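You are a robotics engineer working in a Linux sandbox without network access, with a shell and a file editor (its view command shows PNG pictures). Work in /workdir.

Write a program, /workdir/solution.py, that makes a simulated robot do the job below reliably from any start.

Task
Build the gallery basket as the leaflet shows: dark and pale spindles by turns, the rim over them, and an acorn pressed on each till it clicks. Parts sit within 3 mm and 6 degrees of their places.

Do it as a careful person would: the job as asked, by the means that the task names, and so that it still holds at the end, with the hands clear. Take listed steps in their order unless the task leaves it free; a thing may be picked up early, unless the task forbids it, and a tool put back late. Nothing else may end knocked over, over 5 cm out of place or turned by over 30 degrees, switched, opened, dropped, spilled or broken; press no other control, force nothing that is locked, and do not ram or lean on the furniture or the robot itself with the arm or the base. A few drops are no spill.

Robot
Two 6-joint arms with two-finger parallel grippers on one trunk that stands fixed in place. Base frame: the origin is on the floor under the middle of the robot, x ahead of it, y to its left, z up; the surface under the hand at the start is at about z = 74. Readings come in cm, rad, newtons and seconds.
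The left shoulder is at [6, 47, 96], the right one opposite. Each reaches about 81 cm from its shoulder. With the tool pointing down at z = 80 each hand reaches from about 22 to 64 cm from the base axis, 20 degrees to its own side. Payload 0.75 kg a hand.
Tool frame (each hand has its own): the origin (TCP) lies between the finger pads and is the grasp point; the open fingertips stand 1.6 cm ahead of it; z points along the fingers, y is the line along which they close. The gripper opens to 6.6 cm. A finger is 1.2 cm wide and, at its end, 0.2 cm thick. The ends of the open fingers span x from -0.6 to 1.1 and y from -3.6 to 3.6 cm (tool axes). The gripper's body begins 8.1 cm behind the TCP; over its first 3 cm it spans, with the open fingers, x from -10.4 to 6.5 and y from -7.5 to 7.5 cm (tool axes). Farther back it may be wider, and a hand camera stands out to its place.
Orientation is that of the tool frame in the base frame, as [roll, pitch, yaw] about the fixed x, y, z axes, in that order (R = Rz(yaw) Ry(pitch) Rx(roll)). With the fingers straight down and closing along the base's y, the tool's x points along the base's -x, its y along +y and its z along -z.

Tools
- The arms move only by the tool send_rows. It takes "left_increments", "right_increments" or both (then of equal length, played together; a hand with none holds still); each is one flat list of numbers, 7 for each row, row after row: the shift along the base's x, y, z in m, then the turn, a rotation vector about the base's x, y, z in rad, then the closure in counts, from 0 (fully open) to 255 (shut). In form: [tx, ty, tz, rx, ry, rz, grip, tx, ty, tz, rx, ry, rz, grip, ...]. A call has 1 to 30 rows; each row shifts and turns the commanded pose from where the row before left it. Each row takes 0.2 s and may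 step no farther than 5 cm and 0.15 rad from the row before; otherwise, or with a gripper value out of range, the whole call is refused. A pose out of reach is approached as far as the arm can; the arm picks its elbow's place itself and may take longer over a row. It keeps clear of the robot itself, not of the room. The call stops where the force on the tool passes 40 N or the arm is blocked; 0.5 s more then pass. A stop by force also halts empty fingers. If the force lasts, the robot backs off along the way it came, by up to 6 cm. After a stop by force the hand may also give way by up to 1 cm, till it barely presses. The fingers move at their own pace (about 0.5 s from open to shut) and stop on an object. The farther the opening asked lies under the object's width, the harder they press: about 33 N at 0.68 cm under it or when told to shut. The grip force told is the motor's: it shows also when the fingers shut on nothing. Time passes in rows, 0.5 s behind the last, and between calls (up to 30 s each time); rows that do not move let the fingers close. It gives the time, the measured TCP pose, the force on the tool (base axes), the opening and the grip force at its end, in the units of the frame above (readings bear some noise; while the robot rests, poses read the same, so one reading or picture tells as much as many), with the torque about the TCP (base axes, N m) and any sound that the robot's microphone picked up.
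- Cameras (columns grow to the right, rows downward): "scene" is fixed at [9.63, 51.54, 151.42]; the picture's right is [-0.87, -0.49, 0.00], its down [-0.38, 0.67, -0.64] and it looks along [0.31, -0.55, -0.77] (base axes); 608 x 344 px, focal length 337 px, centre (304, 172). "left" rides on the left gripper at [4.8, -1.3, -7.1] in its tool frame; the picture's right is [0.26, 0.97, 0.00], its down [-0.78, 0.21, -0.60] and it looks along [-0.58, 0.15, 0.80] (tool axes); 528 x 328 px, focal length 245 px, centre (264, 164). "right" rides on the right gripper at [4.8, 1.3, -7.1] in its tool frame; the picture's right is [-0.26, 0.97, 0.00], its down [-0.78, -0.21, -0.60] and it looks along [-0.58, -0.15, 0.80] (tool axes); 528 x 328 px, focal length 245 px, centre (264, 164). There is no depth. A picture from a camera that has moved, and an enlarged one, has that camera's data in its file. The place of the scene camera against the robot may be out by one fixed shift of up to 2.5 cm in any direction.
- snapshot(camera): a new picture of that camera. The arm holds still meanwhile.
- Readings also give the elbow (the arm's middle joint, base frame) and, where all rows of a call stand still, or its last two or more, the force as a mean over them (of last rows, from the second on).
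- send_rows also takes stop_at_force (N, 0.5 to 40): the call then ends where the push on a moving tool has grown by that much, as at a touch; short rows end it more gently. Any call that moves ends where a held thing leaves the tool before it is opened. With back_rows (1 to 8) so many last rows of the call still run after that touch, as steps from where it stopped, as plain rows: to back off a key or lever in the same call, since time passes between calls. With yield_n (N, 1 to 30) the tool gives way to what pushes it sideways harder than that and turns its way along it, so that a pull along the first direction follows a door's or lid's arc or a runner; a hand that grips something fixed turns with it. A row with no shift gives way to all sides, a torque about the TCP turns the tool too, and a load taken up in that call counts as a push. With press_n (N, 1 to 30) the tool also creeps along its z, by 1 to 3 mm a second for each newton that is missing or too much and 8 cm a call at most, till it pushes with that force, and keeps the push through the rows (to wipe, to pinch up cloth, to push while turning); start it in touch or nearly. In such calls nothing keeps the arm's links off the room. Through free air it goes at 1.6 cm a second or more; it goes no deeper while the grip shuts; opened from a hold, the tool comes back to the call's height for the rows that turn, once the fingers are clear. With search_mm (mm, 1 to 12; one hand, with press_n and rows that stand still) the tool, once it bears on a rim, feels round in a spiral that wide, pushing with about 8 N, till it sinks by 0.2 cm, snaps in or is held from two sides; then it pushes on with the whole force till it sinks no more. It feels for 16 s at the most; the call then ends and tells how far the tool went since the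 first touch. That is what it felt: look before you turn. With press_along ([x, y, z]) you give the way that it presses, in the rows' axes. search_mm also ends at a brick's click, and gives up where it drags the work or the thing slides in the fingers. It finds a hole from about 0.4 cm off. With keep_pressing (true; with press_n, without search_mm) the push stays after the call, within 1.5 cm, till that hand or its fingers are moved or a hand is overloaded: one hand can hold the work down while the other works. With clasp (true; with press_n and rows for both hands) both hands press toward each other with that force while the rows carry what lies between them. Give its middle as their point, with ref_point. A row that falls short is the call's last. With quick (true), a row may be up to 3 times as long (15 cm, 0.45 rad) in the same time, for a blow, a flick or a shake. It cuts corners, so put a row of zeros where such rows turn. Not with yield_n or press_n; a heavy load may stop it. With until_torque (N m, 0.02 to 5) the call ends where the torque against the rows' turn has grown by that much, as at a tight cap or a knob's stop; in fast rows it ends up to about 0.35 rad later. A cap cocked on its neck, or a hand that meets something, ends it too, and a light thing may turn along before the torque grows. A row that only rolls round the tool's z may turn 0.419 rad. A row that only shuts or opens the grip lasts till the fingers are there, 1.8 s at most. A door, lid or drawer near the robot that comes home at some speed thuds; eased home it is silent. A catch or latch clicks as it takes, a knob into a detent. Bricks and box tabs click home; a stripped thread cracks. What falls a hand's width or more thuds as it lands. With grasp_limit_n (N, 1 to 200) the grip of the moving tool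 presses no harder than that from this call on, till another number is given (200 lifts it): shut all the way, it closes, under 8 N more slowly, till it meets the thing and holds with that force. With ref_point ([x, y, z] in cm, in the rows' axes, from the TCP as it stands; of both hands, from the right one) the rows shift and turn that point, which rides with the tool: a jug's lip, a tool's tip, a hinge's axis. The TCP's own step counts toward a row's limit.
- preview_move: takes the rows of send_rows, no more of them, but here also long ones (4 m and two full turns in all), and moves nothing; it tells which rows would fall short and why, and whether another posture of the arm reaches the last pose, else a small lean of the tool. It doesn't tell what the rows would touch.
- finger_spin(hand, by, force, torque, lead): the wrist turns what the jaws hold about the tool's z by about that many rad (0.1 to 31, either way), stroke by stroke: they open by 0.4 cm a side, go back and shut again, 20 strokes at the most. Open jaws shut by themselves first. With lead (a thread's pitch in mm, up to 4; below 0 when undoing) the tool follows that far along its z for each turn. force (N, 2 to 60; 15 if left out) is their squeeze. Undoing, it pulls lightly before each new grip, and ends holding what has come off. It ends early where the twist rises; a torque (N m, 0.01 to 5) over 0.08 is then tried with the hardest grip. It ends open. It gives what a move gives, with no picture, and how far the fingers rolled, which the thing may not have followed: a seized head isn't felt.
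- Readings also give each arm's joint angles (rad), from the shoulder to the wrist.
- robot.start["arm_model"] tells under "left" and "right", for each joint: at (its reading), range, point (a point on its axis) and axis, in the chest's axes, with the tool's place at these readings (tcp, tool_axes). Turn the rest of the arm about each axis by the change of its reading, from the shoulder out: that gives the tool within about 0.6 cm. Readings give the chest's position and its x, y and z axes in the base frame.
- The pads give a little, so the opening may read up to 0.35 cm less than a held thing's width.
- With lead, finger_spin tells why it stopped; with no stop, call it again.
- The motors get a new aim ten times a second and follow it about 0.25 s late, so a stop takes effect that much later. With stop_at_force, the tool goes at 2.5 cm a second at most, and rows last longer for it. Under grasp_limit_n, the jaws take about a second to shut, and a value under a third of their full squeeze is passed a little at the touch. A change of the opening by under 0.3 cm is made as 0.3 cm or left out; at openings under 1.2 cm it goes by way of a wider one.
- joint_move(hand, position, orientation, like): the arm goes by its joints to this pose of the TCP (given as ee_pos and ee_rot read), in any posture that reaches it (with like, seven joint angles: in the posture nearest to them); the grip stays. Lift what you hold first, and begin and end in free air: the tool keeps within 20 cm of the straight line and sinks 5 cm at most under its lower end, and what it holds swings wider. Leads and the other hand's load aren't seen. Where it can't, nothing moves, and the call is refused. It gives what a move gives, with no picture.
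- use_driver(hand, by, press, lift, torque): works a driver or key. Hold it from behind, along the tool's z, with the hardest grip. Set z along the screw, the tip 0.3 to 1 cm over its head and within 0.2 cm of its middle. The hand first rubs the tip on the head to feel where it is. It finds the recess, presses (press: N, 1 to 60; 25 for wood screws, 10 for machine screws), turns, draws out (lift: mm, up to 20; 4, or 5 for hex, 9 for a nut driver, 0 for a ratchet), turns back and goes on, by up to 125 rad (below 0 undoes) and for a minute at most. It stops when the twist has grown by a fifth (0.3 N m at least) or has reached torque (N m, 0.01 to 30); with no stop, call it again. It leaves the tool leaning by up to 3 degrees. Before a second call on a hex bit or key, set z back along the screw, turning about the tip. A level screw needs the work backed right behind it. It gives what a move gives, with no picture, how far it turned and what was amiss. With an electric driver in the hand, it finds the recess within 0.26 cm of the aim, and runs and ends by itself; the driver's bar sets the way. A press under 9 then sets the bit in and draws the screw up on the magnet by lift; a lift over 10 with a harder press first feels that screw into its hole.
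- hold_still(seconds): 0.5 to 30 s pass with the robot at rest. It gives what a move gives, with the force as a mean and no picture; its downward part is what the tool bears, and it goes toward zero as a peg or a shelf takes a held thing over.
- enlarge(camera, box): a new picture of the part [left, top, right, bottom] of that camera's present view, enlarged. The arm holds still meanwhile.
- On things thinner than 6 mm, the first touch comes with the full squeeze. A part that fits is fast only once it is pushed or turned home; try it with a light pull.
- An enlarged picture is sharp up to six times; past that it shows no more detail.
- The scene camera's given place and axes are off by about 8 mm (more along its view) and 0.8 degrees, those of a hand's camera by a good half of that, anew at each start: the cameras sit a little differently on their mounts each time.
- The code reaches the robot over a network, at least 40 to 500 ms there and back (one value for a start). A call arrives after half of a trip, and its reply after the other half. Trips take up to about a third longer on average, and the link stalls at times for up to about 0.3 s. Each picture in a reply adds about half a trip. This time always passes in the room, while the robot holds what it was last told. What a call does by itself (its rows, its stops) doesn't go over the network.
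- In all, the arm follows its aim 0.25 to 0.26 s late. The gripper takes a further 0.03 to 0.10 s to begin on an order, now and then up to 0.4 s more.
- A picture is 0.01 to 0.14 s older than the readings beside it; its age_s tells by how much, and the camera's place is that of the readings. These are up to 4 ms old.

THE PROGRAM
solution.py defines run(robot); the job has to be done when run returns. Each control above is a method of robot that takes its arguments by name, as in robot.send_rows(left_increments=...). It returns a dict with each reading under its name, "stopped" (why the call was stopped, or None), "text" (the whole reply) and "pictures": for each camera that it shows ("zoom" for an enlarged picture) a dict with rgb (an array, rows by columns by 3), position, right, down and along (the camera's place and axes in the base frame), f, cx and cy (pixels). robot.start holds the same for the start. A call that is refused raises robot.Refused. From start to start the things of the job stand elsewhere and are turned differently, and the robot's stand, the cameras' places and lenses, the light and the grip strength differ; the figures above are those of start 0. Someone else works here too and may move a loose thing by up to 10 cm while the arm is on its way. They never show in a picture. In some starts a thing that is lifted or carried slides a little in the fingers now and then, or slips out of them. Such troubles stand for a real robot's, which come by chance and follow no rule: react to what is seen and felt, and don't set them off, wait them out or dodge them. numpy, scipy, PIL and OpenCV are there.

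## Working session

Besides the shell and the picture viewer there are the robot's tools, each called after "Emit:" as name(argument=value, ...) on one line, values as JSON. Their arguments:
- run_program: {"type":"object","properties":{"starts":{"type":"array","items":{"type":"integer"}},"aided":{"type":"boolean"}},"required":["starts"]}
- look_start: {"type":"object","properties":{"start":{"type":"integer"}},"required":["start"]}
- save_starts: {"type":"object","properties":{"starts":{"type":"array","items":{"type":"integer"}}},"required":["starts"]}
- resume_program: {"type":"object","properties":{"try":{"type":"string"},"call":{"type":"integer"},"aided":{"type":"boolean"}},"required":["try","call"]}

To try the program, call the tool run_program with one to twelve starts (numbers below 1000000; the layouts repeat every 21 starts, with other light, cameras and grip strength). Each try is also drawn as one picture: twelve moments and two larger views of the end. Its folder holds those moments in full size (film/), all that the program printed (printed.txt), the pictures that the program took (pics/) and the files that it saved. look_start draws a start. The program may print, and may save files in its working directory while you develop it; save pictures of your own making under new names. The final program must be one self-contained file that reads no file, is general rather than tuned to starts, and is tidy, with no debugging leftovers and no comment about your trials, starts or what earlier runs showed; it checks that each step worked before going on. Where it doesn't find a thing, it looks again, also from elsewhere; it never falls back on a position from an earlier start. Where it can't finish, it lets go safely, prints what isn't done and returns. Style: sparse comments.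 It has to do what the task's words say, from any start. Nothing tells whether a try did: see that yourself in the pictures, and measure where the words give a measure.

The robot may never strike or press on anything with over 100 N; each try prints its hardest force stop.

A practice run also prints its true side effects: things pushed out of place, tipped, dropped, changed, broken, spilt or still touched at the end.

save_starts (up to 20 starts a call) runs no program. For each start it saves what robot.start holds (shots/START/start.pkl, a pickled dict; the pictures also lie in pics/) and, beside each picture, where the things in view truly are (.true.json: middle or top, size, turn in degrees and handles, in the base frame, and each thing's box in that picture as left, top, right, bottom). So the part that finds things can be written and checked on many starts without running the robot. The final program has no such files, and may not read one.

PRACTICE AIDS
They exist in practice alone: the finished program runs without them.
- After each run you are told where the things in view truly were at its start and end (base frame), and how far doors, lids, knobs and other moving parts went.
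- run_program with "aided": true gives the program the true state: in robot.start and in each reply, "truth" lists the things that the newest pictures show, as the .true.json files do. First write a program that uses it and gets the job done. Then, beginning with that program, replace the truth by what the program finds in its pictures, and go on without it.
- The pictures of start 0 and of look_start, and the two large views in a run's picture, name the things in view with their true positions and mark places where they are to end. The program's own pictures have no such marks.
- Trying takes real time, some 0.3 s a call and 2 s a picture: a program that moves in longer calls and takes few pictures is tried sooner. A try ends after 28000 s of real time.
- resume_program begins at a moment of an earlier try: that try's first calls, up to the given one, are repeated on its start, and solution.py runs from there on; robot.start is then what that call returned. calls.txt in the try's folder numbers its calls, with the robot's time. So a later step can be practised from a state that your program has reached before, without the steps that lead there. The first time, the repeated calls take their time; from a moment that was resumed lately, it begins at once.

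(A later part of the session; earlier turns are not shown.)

Emit:
run_program(starts=[134,135,136,137,138,139,140,141,142,143,144,145])

```text
start 134: the program ran to its end; ended at 1543 s after 1154 calls; force stops 0; side effects: none; picture: runs/040_start134/film.png
truly, at the start (base frame, cm): basket dish middle [37.0, 12.1, 74.9], turned 2.0 degrees; walnut spindle middle [58.4, 1.0, 79.6], turned 91.0 degrees; maple spindle middle [56.9, 43.3, 79.6], turned 79.0 degrees; walnut spindle middle [58.4, -4.0, 79.6], turned 91.0 degrees; maple spindle middle [55.9, 38.4, 79.6], turned 79.0 degrees; walnut spindle middle [58.5, -9.0, 79.6], turned 91.0 degrees; maple spindle middle [55.0, 33.5, 79.6], turned 79.0 degrees; walnut spindle middle [58.6, -14.0, 79.6], turned 91.0 degrees; maple spindle middle [54.0, 28.6, 79.6], turned 79.0 degrees; basket rim middle [36.9, 39.2, 74.6], turned -82.0 degrees; acorn finial middle [50.5, 8.2, 74.9], turned 114.0 degrees; acorn finial middle [43.9, -17.9, 74.9], turned 90.0 degrees; acorn finial middle [37.1, -1.2, 74.9], turned 24.0 degrees; acorn finial middle [51.9, -15.2, 74.9], turned 146.0 degrees; acorn finial middle [41.3, -11.9, 74.9], turned -71.0 degrees; acorn finial middle [47.1, -9.7, 74.9], turned 74.0 degrees
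truly, at the end (base frame, cm): basket dish middle [36.2, -1.1, 74.9], turned 8.0 degrees; walnut spindle middle [42.4, -5.8, 79.4], turned 75.0 degrees; maple spindle middle [35.1, 6.6, 79.4], turned 23.0 degrees; walnut spindle middle [40.9, 5.1, 79.4], turned 103.0 degrees; maple spindle middle [28.5, -2.2, 79.4], turned 14.0 degrees; walnut spindle middle [29.9, 3.6, 79.4], turned 121.0 degrees; walnut spindle middle [31.5, -7.3, 79.4], turned 126.0 degrees; maple spindle middle [37.3, -8.8, 79.4], turned 38.0 degrees; basket rim middle [36.2, -1.1, 82.6], turned -82.0 degrees; acorn finial middle [29.9, 3.6, 84.4], turned -107.0 degrees; acorn finial middle [42.4, -5.8, 84.4], turned 124.0 degrees; acorn finial middle [40.9, 5.1, 84.4], turned 147.0 degrees; acorn finial middle [35.1, 6.6, 84.4], turned -149.0 degrees; acorn finial middle [28.5, -2.2, 84.4], turned 111.0 degrees; acorn finial middle [43.9, 0.0, 84.4], turned 81.0 degrees; acorn finial middle [31.5, -7.3, 84.4], turned 145.0 degrees
seated [4, 4, 1, 8] unclicked 0 setbacks 1

start 135: the program ran to its end; ended at 1894 s after 1303 calls; force stops 0; side effects: none; picture: runs/040_start135/film.png
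truly, at the start (base frame, cm): basket dish middle [45.7, 13.8, 74.9], turned -172.0 degrees; walnut spindle middle [56.7, -5.1, 79.6], turned 83.0 degrees; maple spindle middle [57.4, 44.2, 79.6], turned 95.0 degrees; walnut spindle middle [56.2, -10.0, 79.6], turned 83.0 degrees; maple spindle middle [57.8, 39.2, 79.6], turned 95.0 degrees; walnut spindle middle [55.6, -15.0, 79.6], turned 83.0 degrees; maple spindle middle [58.3, 34.2, 79.6], turned 95.0 degrees; walnut spindle middle [55.0, -19.9, 79.6], turned 83.0 degrees; maple spindle middle [58.8, 29.3, 79.6], turned 95.0 degrees; basket rim middle [43.4, 38.9, 74.6], turned -96.0 degrees; acorn finial middle [63.3, -3.4, 74.9], turned -57.0 degrees; acorn finial middle [44.1, -17.9, 74.9], turned -89.0 degrees; acorn finial middle [68.8, -30.9, 74.9], turned 51.0 degrees; acorn finial middle [52.5, -28.7, 74.9], turned -94.0 degrees; acorn finial middle [37.7, -13.5, 74.9], turned 58.0 degrees; acorn finial middle [34.7, -32.9, 74.9], turned -109.0 degrees
truly, at the end (base frame, cm): basket dish middle [40.6, -0.8, 74.9], turned 179.0 degrees; walnut spindle middle [46.1, 4.6, 79.5], turned 92.0 degrees; maple spindle middle [40.6, 7.0, 79.4], turned 48.0 degrees; walnut spindle middle [35.1, 4.7, 79.4], turned 103.0 degrees; maple spindle middle [32.8, -0.7, 79.4], turned 45.0 degrees; walnut spindle middle [46.0, -6.4, 79.4], turned 90.0 degrees; maple spindle middle [48.3, -0.9, 79.4], turned 54.0 degrees; walnut spindle middle [35.0, -6.3, 79.4], turned 101.0 degrees; maple spindle middle [40.5, -8.6, 79.5], turned 39.0 degrees; basket rim middle [40.5, -0.9, 82.6], turned 179.0 degrees; acorn finial middle [46.1, 4.6, 84.4], turned -176.0 degrees; acorn finial middle [32.8, -0.7, 84.4], turned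 16.0 degrees; acorn finial middle [40.6, 7.0, 84.4], turned 43.0 degrees; acorn finial middle [46.0, -6.4, 84.4], turned 130.0 degrees; acorn finial middle [48.3, -0.9, 84.4], turned 105.0 degrees; acorn finial middle [40.5, -8.6, 84.4], turned 50.0 degrees
seated [4, 4, 1, 8] unclicked 0 setbacks 5

start 136: the program ran to its end; ended at 1493 s after 1050 calls; force stops 0; side effects: none; picture: runs/040_start136/film.png
truly, at the start (base frame, cm): basket dish middle [53.6, 5.9, 74.9], turned -90.0 degrees; walnut spindle middle [50.8, -9.5, 79.6], turned 99.0 degrees; maple spindle middle [62.6, 39.2, 79.6], turned 85.0 degrees; walnut spindle middle [51.6, -14.5, 79.6], turned 99.0 degrees; maple spindle middle [62.2, 34.2, 79.6], turned 85.0 degrees; walnut spindle middle [52.4, -19.4, 79.6], turned 99.0 degrees; maple spindle middle [61.8, 29.2, 79.6], turned 85.0 degrees; walnut spindle middle [53.2, -24.3, 79.6], turned 99.0 degrees; maple spindle middle [61.4, 24.3, 79.6], turned 85.0 degrees; basket rim middle [44.0, 36.3, 74.6], turned 168.0 degrees; acorn finial middle [66.6, 12.4, 74.9], turned 158.0 degrees; acorn finial middle [47.6, -32.9, 74.9], turned -33.0 degrees; acorn finial middle [67.0, -32.7, 74.9], turned 32.0 degrees; acorn finial middle [38.5, 10.4, 74.9], turned 156.0 degrees; acorn finial middle [40.6, -11.6, 74.9], turned 145.0 degrees; acorn finial middle [44.5, -18.8, 74.9], turned 133.0 degrees
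truly, at the end (base frame, cm): basket dish middle [41.6, 0.9, 74.9], turned -92.0 degrees; walnut spindle middle [36.3, 6.6, 79.4], turned 115.0 degrees; maple spindle middle [41.9, 8.7, 79.4], turned 43.0 degrees; walnut spindle middle [46.9, -4.8, 79.4], turned 105.0 degrees; maple spindle middle [33.8, 1.2, 79.4], turned 32.0 degrees; walnut spindle middle [35.9, -4.4, 79.4], turned 129.0 degrees; maple spindle middle [49.4, 0.6, 79.4], turned 52.0 degrees; walnut spindle middle [47.3, 6.2, 79.4], turned 128.0 degrees; maple spindle middle [41.3, -6.9, 79.4], turned 51.0 degrees; basket rim middle [41.6, 0.9, 82.6], turned 88.0 degrees; acorn finial middle [41.9, 8.7, 84.4], turned 26.0 degrees; acorn finial middle [41.3, -6.9, 84.4], turned -24.0 degrees; acorn finial middle [49.4, 0.6, 84.4], turned 160.0 degrees; acorn finial middle [36.3, 6.6, 84.4], turned -133.0 degrees; acorn finial middle [35.9, -4.4, 84.4], turned 90.0 degrees; acorn finial middle [46.9, -4.8, 84.4], turned 156.0 degrees
seated [4, 4, 1, 8] unclicked 0 setbacks 1

start 137: the program ran to its end; ended at 1595 s after 1145 calls; force stops 0; side effects: none; picture: runs/040_start137/film.png
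truly, at the start (base frame, cm): basket dish middle [44.4, 12.1, 74.9], turned -92.0 degrees; walnut spindle middle [46.6, -2.5, 79.6], turned 111.0 degrees; maple spindle middle [51.2, 43.1, 79.6], turned 87.0 degrees; walnut spindle middle [48.4, -7.2, 79.6], turned 111.0 degrees; maple spindle middle [50.9, 38.1, 79.6], turned 87.0 degrees; walnut spindle middle [50.1, -11.8, 79.6], turned 111.0 degrees; maple spindle middle [50.7, 33.1, 79.6], turned 87.0 degrees; walnut spindle middle [51.9, -16.5, 79.6], turned 111.0 degrees; maple spindle middle [50.4, 28.1, 79.6], turned 87.0 degrees; basket rim middle [33.3, 42.2, 74.6], turned -92.0 degrees; acorn finial middle [63.0, -9.2, 74.9], turned 95.0 degrees; acorn finial middle [39.8, 27.3, 74.9], turned -68.0 degrees; acorn finial middle [40.2, -18.1, 74.9], turned -79.0 degrees; acorn finial middle [46.7, -27.7, 74.9], turned -165.0 degrees; acorn finial middle [28.7, 8.6, 74.9], turned -154.0 degrees; acorn finial middle [35.6, -11.1, 74.9], turned -96.0 degrees
truly, at the end (base frame, cm): basket dish middle [30.9, 1.5, 74.9], turned -111.0 degrees; walnut spindle middle [38.1, 4.7, 79.4], turned 118.0 degrees; walnut spindle middle [27.8, 8.7, 79.5], turned 134.0 degrees; maple spindle middle [33.7, 8.8, 79.5], turned 52.0 degrees; walnut spindle middle [34.1, -5.6, 79.4], turned 133.0 degrees; maple spindle middle [28.1, -5.7, 79.4], turned 44.0 degrees; walnut spindle middle [23.8, -1.6, 79.4], turned 81.0 degrees; maple spindle middle [38.2, -1.3, 79.4], turned 54.0 degrees; basket rim middle [30.9, 1.5, 82.6], turned -111.0 degrees; acorn finial middle [33.7, 8.9, 84.4], turned -112.0 degrees; acorn finial middle [27.8, 8.7, 84.4], turned -108.0 degrees; acorn finial middle [34.1, -5.6, 84.4], turned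 91.0 degrees; acorn finial middle [38.1, 4.7, 84.4], turned -148.0 degrees; acorn finial middle [23.7, 4.4, 84.4], turned -66.0 degrees; acorn finial middle [23.8, -1.6, 84.4], turned -18.0 degrees; acorn finial middle [28.1, -5.7, 84.4], turned 77.0 degrees
seated [4, 4, 1, 8] unclicked 0 setbacks 1

start 138: the program ran to its end; ended at 1618 s after 1071 calls; force stops 0; side effects: none; picture: runs/040_start138/film.png
truly, at the start (base frame, cm): basket dish middle [40.5, 13.8, 74.9], turned 88.0 degrees; walnut spindle middle [51.9, -14.5, 79.6], turned 108.0 degrees; maple spindle middle [56.5, 37.2, 79.6], turned 94.0 degrees; walnut spindle middle [53.4, -19.3, 79.6], turned 108.0 degrees; maple spindle middle [56.9, 32.3, 79.6], turned 94.0 degrees; walnut spindle middle [54.9, -24.1, 79.6], turned 108.0 degrees; maple spindle middle [57.3, 27.3, 79.6], turned 94.0 degrees; walnut spindle middle [56.4, -28.8, 79.6], turned 108.0 degrees; maple spindle middle [57.6, 22.3, 79.6], turned 94.0 degrees; basket rim middle [37.3, 34.4, 74.6], turned 178.0 degrees; acorn finial middle [57.0, 5.0, 74.9], turned -41.0 degrees; acorn finial middle [60.0, 10.8, 74.9], turned 131.0 degrees; acorn finial middle [31.9, -4.0, 74.9], turned -77.0 degrees; acorn finial middle [43.7, -10.1, 74.9], turned 77.0 degrees; acorn finial middle [36.2, -26.6, 74.9], turned 176.0 degrees; acorn finial middle [32.6, -12.4, 74.9], turned -36.0 degrees
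truly, at the end (base frame, cm): basket dish middle [37.6, -1.0, 74.9], turned 82.0 degrees; walnut spindle middle [43.8, 3.6, 79.4], turned 120.0 degrees; maple spindle middle [38.7, 6.7, 79.4], turned 55.0 degrees; walnut spindle middle [32.9, 5.2, 79.4], turned 140.0 degrees; maple spindle middle [29.8, 0.1, 79.5], turned 53.0 degrees; walnut spindle middle [42.2, -7.3, 79.4], turned 130.0 degrees; maple spindle middle [45.2, -2.2, 79.5], turned 64.0 degrees; walnut spindle middle [31.3, -5.7, 79.4], turned 138.0 degrees; maple spindle middle [36.4, -8.8, 79.4], turned 50.0 degrees; basket rim middle [37.5, -1.0, 82.6], turned 82.0 degrees; acorn finial middle [43.8, 3.6, 84.4], turned -3.0 degrees; acorn finial middle [32.9, 5.2, 84.4], turned -129.0 degrees; acorn finial middle [42.2, -7.3, 84.4], turned -7.0 degrees; acorn finial middle [38.7, 6.7, 84.4], turned 14.0 degrees; acorn finial middle [29.8, 0.1, 84.4], turned 93.0 degrees; acorn finial middle [36.4, -8.8, 84.4], turned 140.0 degrees
seated [4, 4, 1, 8] unclicked 0 setbacks 0

start 139: the program ran to its end; ended at 1758 s after 1256 calls; force stops 0; side effects: none; picture: runs/040_start139/film.png
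truly, at the start (base frame, cm): basket dish middle [43.1, 9.4, 74.9], turned -90.0 degrees; walnut spindle middle [41.0, -10.2, 79.6], turned 100.0 degrees; maple spindle middle [53.7, 41.0, 79.6], turned 75.0 degrees; walnut spindle middle [41.9, -15.2, 79.6], turned 100.0 degrees; maple spindle middle [52.4, 36.2, 79.6], turned 75.0 degrees; walnut spindle middle [42.8, -20.1, 79.6], turned 100.0 degrees; maple spindle middle [51.1, 31.3, 79.6], turned 75.0 degrees; walnut spindle middle [43.7, -25.0, 79.6], turned 100.0 degrees; maple spindle middle [49.8, 26.5, 79.6], turned 75.0 degrees; basket rim middle [34.7, 36.1, 74.6], turned -9.0 degrees; acorn finial middle [27.2, -6.0, 74.9], turned -169.0 degrees; acorn finial middle [51.4, -18.6, 74.9], turned -89.0 degrees; acorn finial middle [52.3, -10.5, 74.9], turned 79.0 degrees; acorn finial middle [29.5, 9.8, 74.9], turned 115.0 degrees; acorn finial middle [25.8, -26.7, 74.9], turned -142.0 degrees; acorn finial middle [34.4, -30.3, 74.9], turned -176.0 degrees
truly, at the end (base frame, cm): basket dish middle [32.8, 1.1, 74.9], turned -87.0 degrees; walnut spindle middle [38.0, 6.9, 79.4], turned 111.0 degrees; maple spindle middle [32.4, 8.9, 79.4], turned 29.0 degrees; walnut spindle middle [27.0, 6.3, 79.4], turned 134.0 degrees; maple spindle middle [25.0, 0.7, 79.4], turned 35.0 degrees; walnut spindle middle [38.6, -4.2, 79.4], turned 126.0 degrees; maple spindle middle [40.6, 1.5, 79.4], turned 36.0 degrees; walnut spindle middle [27.6, -4.7, 79.4], turned 136.0 degrees; maple spindle middle [33.2, -6.7, 79.4], turned 40.0 degrees; basket rim middle [32.8, 1.1, 82.6], turned -42.0 degrees; acorn finial middle [38.0, 6.9, 84.4], turned 50.0 degrees; acorn finial middle [27.6, -4.7, 84.4], turned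 -47.0 degrees; acorn finial middle [33.2, -6.7, 84.4], turned -83.0 degrees; acorn finial middle [27.0, 6.3, 84.4], turned -65.0 degrees; acorn finial middle [25.0, 0.7, 84.4], turned -26.0 degrees; acorn finial middle [38.6, -4.1, 84.4], turned 129.0 degrees
seated [4, 4, 1, 8] unclicked 0 setbacks 0

start 140: the program ran to its end; ended at 1733 s after 1135 calls; force stops 0; side effects: none; picture: runs/040_start140/film.png
truly, at the start (base frame, cm): basket dish middle [57.1, 10.6, 74.9], turned -90.0 degrees; walnut spindle middle [60.8, -5.1, 79.6], turned 85.0 degrees; maple spindle middle [61.4, 43.6, 79.6], turned 83.0 degrees; walnut spindle middle [60.3, -10.1, 79.6], turned 85.0 degrees; maple spindle middle [60.8, 38.6, 79.6], turned 83.0 degrees; walnut spindle middle [59.9, -15.1, 79.6], turned 85.0 degrees; maple spindle middle [60.2, 33.6, 79.6], turned 83.0 degrees; walnut spindle middle [59.4, -20.1, 79.6], turned 85.0 degrees; maple spindle middle [59.6, 28.7, 79.6], turned 83.0 degrees; basket rim middle [43.4, 43.0, 74.6], turned -171.0 degrees; acorn finial middle [51.4, 23.8, 74.9], turned -107.0 degrees; acorn finial middle [67.2, -15.5, 74.9], turned -98.0 degrees; acorn finial middle [46.5, 28.1, 74.9], turned 34.0 degrees; acorn finial middle [37.7, 10.5, 74.9], turned 141.0 degrees; acorn finial middle [37.3, -13.9, 74.9], turned 26.0 degrees; acorn finial middle [47.4, -9.8, 74.9], turned 29.0 degrees
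truly, at the end (base frame, cm): basket dish middle [42.1, -0.9, 74.9], turned -98.0 degrees; walnut spindle middle [48.3, 3.7, 79.4], turned 101.0 degrees; maple spindle middle [49.8, -2.0, 79.4], turned 27.0 degrees; walnut spindle middle [37.4, 5.3, 79.4], turned 116.0 degrees; maple spindle middle [43.2, 6.8, 79.4], turned 42.0 degrees; walnut spindle middle [46.7, -7.1, 79.4], turned 98.0 degrees; maple spindle middle [34.4, 0.2, 79.4], turned 46.0 degrees; walnut spindle middle [35.8, -5.6, 79.4], turned 122.0 degrees; maple spindle middle [40.9, -8.6, 79.4], turned 47.0 degrees; basket rim middle [42.1, -0.9, 82.6], turned 82.0 degrees; acorn finial middle [43.2, 6.8, 84.4], turned -95.0 degrees; acorn finial middle [46.7, -7.1, 84.4], turned -51.0 degrees; acorn finial middle [37.4, 5.3, 84.4], turned 30.0 degrees; acorn finial middle [48.3, 3.7, 84.4], turned -4.0 degrees; acorn finial middle [34.4, 0.2, 84.4], turned 172.0 degrees; acorn finial middle [49.8, -2.0, 84.4], turned 132.0 degrees
seated [4, 4, 1, 8] unclicked 0 setbacks 1

start 141: the program ran to its end; ended at 1387 s after 1061 calls; force stops 0; side effects: none; picture: runs/040_start141/film.png
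truly, at the start (base frame, cm): basket dish middle [53.9, -0.7, 74.9], turned -180.0 degrees; walnut spindle middle [54.9, -19.6, 79.6], turned 93.0 degrees; maple spindle middle [61.1, 30.7, 79.6], turned 72.0 degrees; walnut spindle middle [55.1, -24.6, 79.6], turned 93.0 degrees; maple spindle middle [59.6, 25.9, 79.6], turned 72.0 degrees; walnut spindle middle [55.4, -29.6, 79.6], turned 93.0 degrees; maple spindle middle [58.0, 21.1, 79.6], turned 72.0 degrees; walnut spindle middle [55.7, -34.6, 79.6], turned 93.0 degrees; maple spindle middle [56.5, 16.4, 79.6], turned 72.0 degrees; basket rim middle [40.9, 20.7, 74.6], turned -101.0 degrees; acorn finial middle [29.5, -32.1, 74.9], turned 121.0 degrees; acorn finial middle [47.6, -22.9, 74.9], turned -78.0 degrees; acorn finial middle [41.6, -32.0, 74.9], turned 115.0 degrees; acorn finial middle [58.0, -13.2, 74.9], turned -76.0 degrees; acorn finial middle [35.1, -46.2, 74.9], turned 146.0 degrees; acorn finial middle [45.0, -43.0, 74.9], turned -26.0 degrees
truly, at the end (base frame, cm): basket dish middle [36.5, 0.7, 74.9], turned -159.0 degrees; walnut spindle middle [43.8, 3.4, 79.5], turned 149.0 degrees; walnut spindle middle [33.7, 7.9, 79.5], turned 134.0 degrees; maple spindle middle [39.7, 7.8, 79.5], turned 38.0 degrees; walnut spindle middle [39.3, -6.6, 79.4], turned 124.0 degrees; maple spindle middle [33.3, -6.5, 79.5], turned 43.0 degrees; walnut spindle middle [29.2, -2.1, 79.4], turned 139.0 degrees; maple spindle middle [43.6, -2.6, 79.4], turned 53.0 degrees; basket rim middle [36.5, 0.6, 82.6], turned -69.0 degrees; acorn finial middle [43.6, -2.6, 84.4], turned 5.0 degrees; acorn finial middle [29.2, -2.1, 84.4], turned 95.0 degrees; acorn finial middle [29.4, 3.9, 84.4], turned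 116.0 degrees; acorn finial middle [39.7, 7.8, 84.4], turned 151.0 degrees; acorn finial middle [43.8, 3.4, 84.4], turned -130.0 degrees; acorn finial middle [33.8, 7.9, 84.4], turned 176.0 degrees; acorn finial middle [39.3, -6.6, 84.4], turned 141.0 degrees
seated [4, 4, 1, 8] unclicked 0 setbacks 1

start 142: the program ran to its end; ended at 1764 s after 1124 calls; force stops 0; side effects: none; picture: runs/040_start142/film.png
truly, at the start (base frame, cm): basket dish middle [39.4, -3.3, 74.9], turned -100.0 degrees; walnut spindle middle [51.5, -19.1, 79.6], turned 89.0 degrees; maple spindle middle [59.0, 27.6, 79.6], turned 88.0 degrees; walnut spindle middle [51.4, -24.1, 79.6], turned 89.0 degrees; maple spindle middle [58.8, 22.6, 79.6], turned 88.0 degrees; walnut spindle middle [51.4, -29.1, 79.6], turned 89.0 degrees; maple spindle middle [58.6, 17.6, 79.6], turned 88.0 degrees; walnut spindle middle [51.3, -34.1, 79.6], turned 89.0 degrees; maple spindle middle [58.4, 12.6, 79.6], turned 88.0 degrees; basket rim middle [31.5, 21.9, 74.6], turned -65.0 degrees; acorn finial middle [34.3, -35.5, 74.9], turned 32.0 degrees; acorn finial middle [59.6, 1.5, 74.9], turned 53.0 degrees; acorn finial middle [27.4, -25.8, 74.9], turned -86.0 degrees; acorn finial middle [57.1, -41.9, 74.9], turned -158.0 degrees; acorn finial middle [33.5, -27.5, 74.9], turned 82.0 degrees; acorn finial middle [45.1, -30.4, 74.9], turned 117.0 degrees
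truly, at the end (base frame, cm): basket dish middle [34.5, -1.2, 74.9], turned -101.0 degrees; walnut spindle middle [41.0, 3.2, 79.4], turned 119.0 degrees; maple spindle middle [36.0, 6.5, 79.5], turned 55.0 degrees; walnut spindle middle [30.2, 5.3, 79.4], turned 127.0 degrees; maple spindle middle [26.9, 0.3, 79.4], turned 43.0 degrees; walnut spindle middle [38.9, -7.6, 79.4], turned 123.0 degrees; maple spindle middle [42.2, -2.7, 79.4], turned 61.0 degrees; walnut spindle middle [28.0, -5.5, 79.4], turned 130.0 degrees; maple spindle middle [33.0, -8.8, 79.5], turned 54.0 degrees; basket rim middle [34.5, -1.2, 82.6], turned -56.0 degrees; acorn finial middle [26.9, 0.3, 84.4], turned -13.0 degrees; acorn finial middle [41.0, 3.2, 84.4], turned -51.0 degrees; acorn finial middle [33.0, -8.8, 84.4], turned -88.0 degrees; acorn finial middle [42.2, -2.7, 84.4], turned -38.0 degrees; acorn finial middle [28.0, -5.5, 84.4], turned -28.0 degrees; acorn finial middle [38.9, -7.6, 84.4], turned -46.0 degrees
seated [4, 4, 1, 8] unclicked 0 setbacks 0

start 143: the program ran to its end; ended at 1349 s after 1080 calls; force stops 0; side effects: none; picture: runs/040_start143/film.png
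truly, at the start (base frame, cm): basket dish middle [48.3, 1.5, 74.9], turned 0.0 degrees; walnut spindle middle [57.3, -18.1, 79.6], turned 101.0 degrees; maple spindle middle [56.8, 30.8, 79.6], turned 90.0 degrees; walnut spindle middle [58.2, -23.0, 79.6], turned 101.0 degrees; maple spindle middle [56.8, 25.8, 79.6], turned 90.0 degrees; walnut spindle middle [59.2, -27.9, 79.6], turned 101.0 degrees; maple spindle middle [56.9, 20.8, 79.6], turned 90.0 degrees; walnut spindle middle [60.1, -32.8, 79.6], turned 101.0 degrees; maple spindle middle [56.9, 15.8, 79.6], turned 90.0 degrees; basket rim middle [40.4, 28.4, 74.6], turned -60.0 degrees; acorn finial middle [40.9, -12.0, 74.9], turned -18.0 degrees; acorn finial middle [49.8, -21.1, 74.9], turned 74.0 degrees; acorn finial middle [42.6, -46.5, 74.9], turned -128.0 degrees; acorn finial middle [32.7, 5.4, 74.9], turned 7.0 degrees; acorn finial middle [49.7, -11.5, 74.9], turned -177.0 degrees; acorn finial middle [61.2, -9.1, 74.9], turned -129.0 degrees
truly, at the end (base frame, cm): basket dish middle [37.2, -1.3, 74.9], turned -5.0 degrees; walnut spindle middle [43.2, 3.7, 79.4], turned 128.0 degrees; maple spindle middle [37.9, 6.5, 79.4], turned 52.0 degrees; walnut spindle middle [32.2, 4.7, 79.4], turned 136.0 degrees; maple spindle middle [29.5, -0.6, 79.4], turned 41.0 degrees; walnut spindle middle [42.2, -7.2, 79.4], turned 122.0 degrees; maple spindle middle [45.0, -1.9, 79.4], turned 57.0 degrees; walnut spindle middle [31.3, -6.3, 79.5], turned 145.0 degrees; maple spindle middle [36.6, -9.1, 79.4], turned -4.0 degrees; basket rim middle [37.2, -1.3, 82.6], turned -50.0 degrees; acorn finial middle [42.2, -7.2, 84.4], turned -26.0 degrees; acorn finial middle [43.2, 3.7, 84.4], turned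 36.0 degrees; acorn finial middle [37.9, 6.5, 84.4], turned -22.0 degrees; acorn finial middle [32.2, 4.7, 84.4], turned -144.0 degrees; acorn finial middle [45.0, -1.9, 84.4], turned -4.0 degrees; acorn finial middle [36.6, -9.1, 84.4], turned -35.0 degrees
seated [4, 4, 1, 8] unclicked 0 setbacks 0

start 144: the program ran to its end; ended at 1462 s after 1121 calls; force stops 0; side effects: none; picture: runs/040_start144/film.png
truly, at the start (base frame, cm): basket dish middle [43.5, -3.6, 74.9], turned -88.0 degrees; walnut spindle middle [63.1, -19.3, 79.6], turned 73.0 degrees; maple spindle middle [55.1, 26.4, 79.6], turned 74.0 degrees; walnut spindle middle [61.6, -24.1, 79.6], turned 73.0 degrees; maple spindle middle [53.7, 21.6, 79.6], turned 74.0 degrees; walnut spindle middle [60.1, -28.8, 79.6], turned 73.0 degrees; maple spindle middle [52.3, 16.8, 79.6], turned 74.0 degrees; walnut spindle middle [58.6, -33.6, 79.6], turned 73.0 degrees; maple spindle middle [50.9, 12.0, 79.6], turned 74.0 degrees; basket rim middle [34.7, 23.2, 74.6], turned 88.0 degrees; acorn finial middle [32.9, -24.7, 74.9], turned 18.0 degrees; acorn finial middle [50.2, -18.8, 74.9], turned 101.0 degrees; acorn finial middle [32.0, -18.3, 74.9], turned -16.0 degrees; acorn finial middle [41.0, -24.8, 74.9], turned 39.0 degrees; acorn finial middle [29.6, 4.8, 74.9], turned 60.0 degrees; acorn finial middle [26.7, -43.0, 74.9], turned 85.0 degrees
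truly, at the end (base frame, cm): basket dish middle [34.6, -0.3, 74.9], turned -81.0 degrees; walnut spindle middle [39.1, 6.0, 79.4], turned 113.0 degrees; maple spindle middle [33.3, 7.3, 79.4], turned 41.0 degrees; walnut spindle middle [28.2, 4.2, 79.4], turned 123.0 degrees; maple spindle middle [26.9, -1.6, 79.4], turned 41.0 degrees; walnut spindle middle [40.9, -4.9, 79.4], turned 106.0 degrees; maple spindle middle [42.3, 0.9, 79.4], turned 59.0 degrees; walnut spindle middle [30.0, -6.7, 79.4], turned 134.0 degrees; maple spindle middle [35.8, -8.1, 79.4], turned 50.0 degrees; basket rim middle [34.6, -0.4, 82.6], turned 99.0 degrees; acorn finial middle [30.0, -6.7, 84.4], turned -164.0 degrees; acorn finial middle [39.1, 6.0, 84.4], turned 59.0 degrees; acorn finial middle [26.9, -1.6, 84.4], turned 38.0 degrees; acorn finial middle [35.8, -8.1, 84.4], turned -41.0 degrees; acorn finial middle [28.2, 4.2, 84.4], turned 28.0 degrees; acorn finial middle [40.9, -4.9, 84.4], turned 49.0 degrees
seated [4, 4, 1, 8] unclicked 0 setbacks 4

start 145: the program ran to its end; ended at 1596 s after 1054 calls; force stops 0; side effects: none; picture: runs/040_start145/film.png
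truly, at the start (base frame, cm): basket dish middle [52.5, 16.4, 74.9], turned 176.0 degrees; walnut spindle middle [59.5, 1.4, 79.6], turned 95.0 degrees; maple spindle middle [54.5, 48.0, 79.6], turned 86.0 degrees; walnut spindle middle [60.0, -3.6, 79.6], turned 95.0 degrees; maple spindle middle [54.1, 43.0, 79.6], turned 86.0 degrees; walnut spindle middle [60.4, -8.6, 79.6], turned 95.0 degrees; maple spindle middle [53.8, 38.0, 79.6], turned 86.0 degrees; walnut spindle middle [60.9, -13.6, 79.6], turned 95.0 degrees; maple spindle middle [53.5, 33.0, 79.6], turned 86.0 degrees; basket rim middle [34.6, 43.4, 74.6], turned 163.0 degrees; acorn finial middle [38.0, -6.0, 74.9], turned 60.0 degrees; acorn finial middle [49.3, -19.7, 74.9], turned -177.0 degrees; acorn finial middle [36.3, 3.0, 74.9], turned 10.0 degrees; acorn finial middle [48.3, -4.0, 74.9], turned -61.0 degrees; acorn finial middle [36.4, 12.1, 74.9], turned 4.0 degrees; acorn finial middle [30.3, 8.0, 74.9], turned -32.0 degrees
truly, at the end (base frame, cm): basket dish middle [37.6, -1.4, 74.9], turned 158.0 degrees; walnut spindle middle [40.6, -8.6, 79.4], turned 82.0 degrees; walnut spindle middle [44.8, 1.6, 79.4], turned 110.0 degrees; maple spindle middle [40.6, 5.9, 79.4], turned 37.0 degrees; walnut spindle middle [34.6, 5.8, 79.4], turned 102.0 degrees; maple spindle middle [34.7, -8.6, 79.4], turned 36.0 degrees; walnut spindle middle [30.4, -4.4, 79.4], turned 127.0 degrees; maple spindle middle [44.8, -4.3, 79.4], turned 49.0 degrees; basket rim middle [37.6, -1.4, 82.6], turned 158.0 degrees; acorn finial middle [30.4, 1.6, 84.4], turned -143.0 degrees; acorn finial middle [34.7, -8.6, 84.4], turned -51.0 degrees; acorn finial middle [40.6, 5.9, 84.4], turned -75.0 degrees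; acorn finial middle [30.4, -4.4, 84.4], turned -3.0 degrees; acorn finial middle [34.6, 5.8, 84.4], turned -99.0 degrees; acorn finial middle [40.6, -8.6, 84.4], turned 119.0 degrees; acorn finial middle [44.8, -4.3, 84.4], turned -152.0 degrees
seated [4, 4, 1, 8] unclicked 0 setbacks 0
```

```bash
cd /workdir; grep SETBACK runs/040*/log.txt | cut -c6-200; cat exp/idle.py | head -30; python3 exp/idle.py 040 2>&1 | tail -15
```

```text
040_start134/log.txt:[394] SETBACK the dark part does not go all the way down
040_start135/log.txt:[143] SETBACK the acorn part cannot be taken where it lies
040_start135/log.txt:[289] SETBACK the acorn part is not where it was
040_start135/log.txt:[521] SETBACK the pale part is not where it was
040_start135/log.txt:[555] SETBACK the pale part is not where it was
040_start135/log.txt:[666] SETBACK a part lies out of reach
040_start136/log.txt:[122] SETBACK the acorn part is not where it was
040_start137/log.txt:[608] SETBACK the acorn part is not where it was
040_start140/log.txt:[169] SETBACK the dish part is not where it was
040_start141/log.txt:[68] SETBACK the dish part is not where it was
040_start144/log.txt:[755] SETBACK the right arm did not get through: stopped in row 3 (right hand): the held thing left the tool; the commanded pose is now the measured one
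040_start144/log.txt:[756] SETBACK the acorn part slipped out of the fingers
040_start144/log.txt:[789] SETBACK no more acorn parts are to be seen
040_start144/log.txt:[858] SETBACK the acorn part is not where it was
import sys, glob, re
for d in sorted(sum([glob.glob('/workdir/runs/%s_*' % r) for r in sys.argv[1:]], [])):
    L = open(d + '/log.txt').read().split('\n')
    idle = most = steps = 0; prog = False; droop = []
    for l in L:
        if 'entered' in l or ('heard' in l and 'snap' in l): prog = True
        m = re.search(r'plan acorn \[([^]]*)\] \[([^]]*)\] cost (\S+) (\S+)', l)
        if m:
            z = float(m.group(2).split()[2])
            if z < -0.08: droop.append((round(z, 2), m.group(3)))
        if 'checkpoint' in l:
            steps += 1; idle = 0 if prog else idle + 1; most = max(most, idle); prog = False
    print(d[-12:], 'steps', steps, 'most idle', most, droop)
040_start134 steps 53 most idle 8 []
040_start135 steps 60 most idle 7 []
040_start136 steps 49 most idle 8 []
040_start137 steps 54 most idle 8 []
040_start138 steps 47 most idle 8 []
040_start139 steps 57 most idle 7 []
040_start140 steps 49 most idle 9 []
040_start141 steps 48 most idle 9 []
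040_start142 steps 53 most idle 8 []
040_start143 steps 49 most idle 7 []
040_start144 steps 53 most idle 8 []
040_start145 steps 47 most idle 9 []
```

```bash
cd /workdir && cat exp/lg.sh; exp/lg.sh 040_start134 360 440 | cut -c1-170
```

```text
#!/bin/sh
# lg.sh 031_start66 lo hi [extra filter]
grep -v -e settle -e '   lower' -e checkpoint -e 'examine' -e "stops so far" -e "SOUND stopped" ${4:+-e "$4"} runs/$1/log.txt | awk -F'[][]' -v lo=$2 -v hi=$3 '$2>=lo && $2<=hi' | sed -e 's/array//g' -e 's/  */ /g' -e 's/; the commanded.*//' | cut -c1-170
[360] refit dark [-0.03 0.35 0.03 -0. 0.01 -0. ] share 0.84 n 190 droop 0.00
[362] refit dark [ 0.02 -0.06 0.01 0. -0. -0. ] share 0.85 n 190 droop 0.00
[370] at grip [ 0.05 0.02 0.15 0. -0. 0. ]
[371] gripped 0.66
[376] basket [-0.03 -0.06 0.03 0.01 -0.01 0. ] share 0.88 n 219 doubt 0.030
[377] in hand [-0.01 0.04 -0.12 -0.01 -0.01 0. ] shares [0.93] 228
[381] hover [-0.08 -0.02 0.31]
[387] entered 0
[394] seated 0.6866097769187576
[394] SETBACK the dark part does not go all the way down
[399] basket [ 0.02 0.04 0.03 0.01 -0. 0. ] share 0.87 n 216 doubt 0.027
[400] in hand [-0.36 -0.03 -0.35 0. -0.03 -0. ] shares [0.85] 206
[403] hover [-0.05 -0.04 0.48]
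[406] entered 0
[408] seated 0.03792118032069425
[412] check dark [-0.02 -0.05 0.05 -0.02 0.01 0. ] share 0.85 n 184
[412] plan pale [53.63 28.78 74.9 ] [0. 0. 1.] cost 0.21 ('left', ([ 0.37, -0.13, -0.92]), ([37.16, -8.82, 74.66]))
[416] refit pale [ 0.11 -0.03 0.05 -0. 0. -0. ] share 0.88 n 211 droop 0.00
[419] refit pale [-0.06 -0.01 0.08 -0. 0. 0. ] share 0.88 n 206 droop 0.00
[423] at grip [-0.1 0.05 -0.01 -0. 0. 0. ]
[424] gripped 0.66
[429] basket [ 0.07 0.06 0.05 0. -0. -0.01] share 0.89 n 223 doubt 0.079
[433] basket [ 0.01 0.06 0.05 -0.01 -0.01 -0. ] share 0.89 n 230 doubt 0.032
[437] in hand [-0.04 0.06 -0.03 0. -0.01 -0. ] shares [0.93] 199
[440] hover [-0.05 -0. 0.51]
```

```bash
cd /workdir && exp/lg.sh 040_start135 505 700 | grep -v settle | cut -c1-220; echo ======; exp/lg.sh 040_start144 725 900 | grep -v settle | cut -c1-250
```

```text
[505] in hand [-0.18 0.01 0.08 -0. -0.01 0. ] shares [0.8] 171
[507] hover [-0.01 0.07 0.58]
[511] entered 0
[512] seated 0.058698398349534386
[516] check pale [-0.06 0.02 0.04 0. 0.01 0. ] share 0.97 n 188
[516] plan pale [56.87 44.41 74.9 ] [0. 0. 1.] cost 0.01 ('left', ([ 0., 0., -1.]), ([40.07, 7.04, 74.66]))
[521] refit pale [-0.25 0.27 -0.01 0.03 0.01 -0. ] share 0.15 n 20 droop 0.00
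[521] SETBACK the pale part is not where it was
[552] search pale [[62.6, 53.6, 74.8, 0.7, 0.7, 0.0], [56.5, 45.0, 74.9, 0.0, 0.0, 1.0], [58.5, 48.0, 74.9, 0.0, 0.0, 1.0], [60.1, 50.6, 76.8, 0.7, 0.7, 0.0]] 4
[555] refit pale [ 0.05 -0.23 0.01 -0. 0. 0.01] share 0.05 n 11 droop 0.00
[555] SETBACK the pale part is not where it was
[585] search pale [[56.5, 45.0, 74.9, 0.0, 0.0, 1.0]] 1
[585] plan pale [56.5 45. 74.9] [0. 0. 1.] cost 0.01 ('left', ([ 0., 0., -1.]), ([40.07, 7.04, 74.66]))
[589] refit pale [-0.33 -0.35 0.01 0. -0. 0. ] share 0.95 n 147 droop 0.00
[592] refit pale [ 0.02 0.01 0.03 -0. 0. 0. ] share 0.95 n 168 droop 0.00
[599] at grip [ 0.12 0.08 0.09 -0. 0.01 -0. ]
[600] gripped 0.67
[605] basket [-0.01 -0. 0.07 -0.01 -0. -0. ] share 0.86 n 267 doubt 0.023
[606] in hand [-0.07 -0.01 0.11 0. -0.01 0. ] shares [0.8] 177
[608] hover [-0.04 0.02 0.47]
[611] entered 0
[612] seated -0.022506519875548747
[616] check pale [-0.01 0.04 -0. 0.01 -0. 0. ] share 0.97 n 150
[616] plan rim [42.74 38.94 74. ] [0. 0. 1.] cost 0.04 ('left', ([ 0., 0., -1.]), ([40.16, -0.65, 82.17]))
[621] refit rim [-0.01 0.06 0.04 0. -0. -0. ] share 0.97 n 293 droop 0.00
[624] refit rim [-0.03 -0.03 -0.01 0. 0. 0. ] share 0.99 n 287 droop 0.00
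[627] at grip [-0. -0.02 0.04 -0. -0.01 -0. ]
[628] gripped 2.38
[630] in hand [-0.02 -0.06 -0.01 -0. -0. -0. ] shares [1.] 243
[634] basket [-0.07 0.01 0.07 -0.01 -0. 0. ] share 0.89 n 173 doubt 0.063
[636] basket [-0.03 -0.03 0.06 -0. -0. 0. ] share 0.81 n 159 doubt 0.021
[638] in hand [-0. 0. 0.03 0. -0. 0. ] shares [0.96] 156
[644] hover [0.02 0.12 0.54]
[649] entered 0
[652] seated -0.05248963146527785
[653] in hand [ 0.05 0.03 -0.13 0. 0.02 0.01] shares [0.76] 108
[653] rim at [ 0.04 0.03 0.08 0.02 0. -1.58]
[657] check rim [ 0.03 0.03 -0.05 0.01 -0. 0. ] share 0.80 n 135
[660] refit acorn [ 0.06 0.03 -0.06 -0. 0. -0.01] share 0.81 n 108 droop -0.19
[660] plan acorn [62.17 -7.4 74.86] [ 0.37 -0.93 0. ] cost 4.00 None
[660] plan acorn [62.17 -7.4 74.86] [ 0.37 -0.93 0. ] cost 1.02 ('right', ([ 0.47, 0.18, -0.87]), ([ 40.05, -33.19, 74.94]))
[663] refit acorn [ 0.12 0.1 -0.11 0. -0. -0.12] share 0.84 n 104 droop -0.05
[666] refit acorn [ 0.31 0.1 0.01 -0. 0. -0.13] share 0.83 n 102 droop 0.03
[666] SETBACK a part lies out of reach
[670] refit acorn [ 0. -0. -0.04 -0. -0. 0. ] share 0.99 n 128 droop 0.00
[670] plan acorn [ 52.21 -27.44 74.92] [-0.07 -1. 0. ] cost 0.91 ('right', ([ 0.05, 0.78, -0.62]), ([ 54., -36., 74.]))
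[673] refit acorn [-0.09 -0.2 -0.13 0. 0. -0. ] share 0.95 n 132 droop 0.00
[676] refit acorn [ 0. 0.1 -0.05 0. 0. -0.01] share 0.90 n 114 droop 0.01
[683] at grip [ 0.05 -0.01 0.07 0.01 0.01 0.01]
[684] gripped 1.69
[697] refit acorn [ 0.02 0. -0.05 0. -0. -0. ] share 0.98 n 125 droop -0.00
[697] plan acorn [ 59.13 -26.45 74.89] [0.12 0.99 0. ] cost 4.00 None
[697] plan acorn [ 59.13 -26.45 74.89] [0.12 0.99 0. ] cost 0.14 ('right', ([ 0.17, -0.02, -0.98]), ([ 45.02, -19.32, 74.94]))
[700] refit acorn [ 0.12 0.03 -0.07 0. 0. 0. ] share 0.99 n 126 droop 0.01
======
[729] refit acorn [-0. -0. 0.01 0. -0. -0. ] share 0.88 n 115 droop 0.00
[729] plan acorn [ 39.98 -27.97 74.15] [-0. -0. 1.] cost 0.23 ('right', ([-0.09, -0.05, -1. ]), ([35.11, -8.61, 83.32]))
[732] refit acorn [ 0.02 -0.01 -0. 0. -0.01 0. ] share 0.92 n 122 droop 0.00
[736] refit acorn [-0.01 -0.04 -0. 0. 0. 0. ] share 0.89 n 113 droop 0.00
[739] at grip [ 0.06 -0.01 0.04 -0. -0.01 -0. ]
[740] gripped 1.64
[745] basket [-0.03 -0. -0.02 -0. 0. -0.01] share 0.74 n 90 doubt 0.029
[746] in hand [-0.66 0.02 -0.25 -0. -0.02 -0. ] shares [0.85] 81
[748] hover [ 0.01 -0.05 0.52]
[751] entered 0
[755] STOP stopped in row 3 (right hand): the held thing left the tool
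[755] SETBACK the right arm did not get through: stopped in row 3 (right hand): the held thing left the tool
[756] SETBACK the acorn part slipped out of the fingers
[789] search acorn [[50.0, -27.6, 74.0, 0.0, 0.0, 1.0], [44.0, -34.0, 74.0, 0.0, 0.0, 1.0], [34.0, -36.0, 74.0, 0.0, 0.0, 1.0], [46.0, -44.0, 74.0, 0.0, 0.0, 1.0], [30.0,
[789] SETBACK no more acorn parts are to be seen
[791] refit acorn [-0. -0. 0. -0. 0. 0.] share 0.93 n 120 droop 0.00
[791] plan acorn [ 50.04 -27.84 74.26] [0. 0. 1.] cost 0.24 ('right', ([-0.1 , -0.04, -0.99]), ([34.99, -8.62, 83.29]))
[794] refit acorn [ 0. -0.02 -0.01 0. -0.02 0. ] share 0.90 n 121 droop 0.00
[796] refit acorn [-0.02 -0. -0.01 0. -0.01 -0. ] share 0.92 n 119 droop 0.00
[801] at grip [-0.12 -0.03 -0.1 -0. 0.01 -0. ]
[802] gripped 1.66
[807] basket [ 0.29 0.51 -0.02 -0. 0. 0.06] share 0.75 n 131 doubt 0.025
[808] in hand [-0.04 -0.02 0.01 0. -0. 0. ] shares [0.65 0.64 0.62 0.53 0.58 0.52 0.51 0.53 0.47] 57
[811] SOUND heard snap
[811] hover [-0.01 -0.13 0.34]
[814] entered 0
[815] SOUND heard thud
[822] refit acorn [-0. -0. 0.01 -0. 0. 0. ] share 0.89 n 113 droop 0.00
[822] plan acorn [ 44. -33.89 74.2 ] [0. 0.01 1. ] cost 0.23 ('right', ([ 0.09, 0.03, -1. ]), ([27.09, -1.3 , 83.32]))
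[825] refit acorn [-0.04 -0.04 -0. 0. -0.01 0. ] share 0.92 n 126 droop 0.00
[827] refit acorn [ 0.01 0.02 -0.01 0. -0. -0. ] share 0.92 n 124 droop 0.00
[831] at grip [-0.13 -0.05 -0.02 -0. 0.01 0.01]
[832] gripped 1.76
[837] basket [ 0.19 0.31 -0.09 -0. -0. 0.02] share 0.74 n 175 doubt 0.023
[838] in hand [-0.16 -0.03 -0.05 0.01 -0.02 -0. ] shares [0.84] 78
[841] hover [-0.06 -0.09 0.36]
[843] entered 0
[845] push 8 [-0.04 0.03 -0.04] [ 0.5 0.91 13.36] 1.76
[846] SOUND heard snap
[846] push 12 [-0.16 -0.22 -0.51] [ 3.5 6.36 16.72] 1.76
[855] refit acorn [-0. -0. 0. -0. 0.01 0. ] share 0.92 n 119 droop 0.00
[855] plan acorn [ 33.86 -35.97 74.18] [0.02 0. 1. ] cost 0.24 ('right', ([ 0.05, 0.07, -1. ]), ([41.13, -4.69, 83.23]))
[858] refit acorn [0. 0. 0. 0. 0. 0.] share 0.00 n 0 droop 0.00
[858] SETBACK the acorn part is not where it was
[890] search acorn [[46.0, -44.0, 74.0, 0.0, 0.0, 1.0], [30.0, -26.0, 74.0, 0.0, 0.0, 1.0], [40.8, -39.2, 74.0, 0.0, 0.0, 1.0], [31.2, -11.2, 74.0, 0.0, 0.0, 1.0], [29.2,
[894] refit acorn [ 0.01 0. -0.03 -0. -0. 0. ] share 0.99 n 120 droop 0.00
[894] plan acorn [ 31.13 -12.74 74.93] [0.03 1. 0. ] cost 4.00 None
[894] plan acorn [ 31.13 -12.74 74.93] [0.03 1. 0. ] cost 0.24 ('right', ([ 0.01, 0.25, -0.97]), ([ 40.94, -28.56, 74.94]))
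[899] refit acorn [ 0.03 -0.03 -0.02 0. 0. -0. ] share 0.97 n 138 droop -0.01
```

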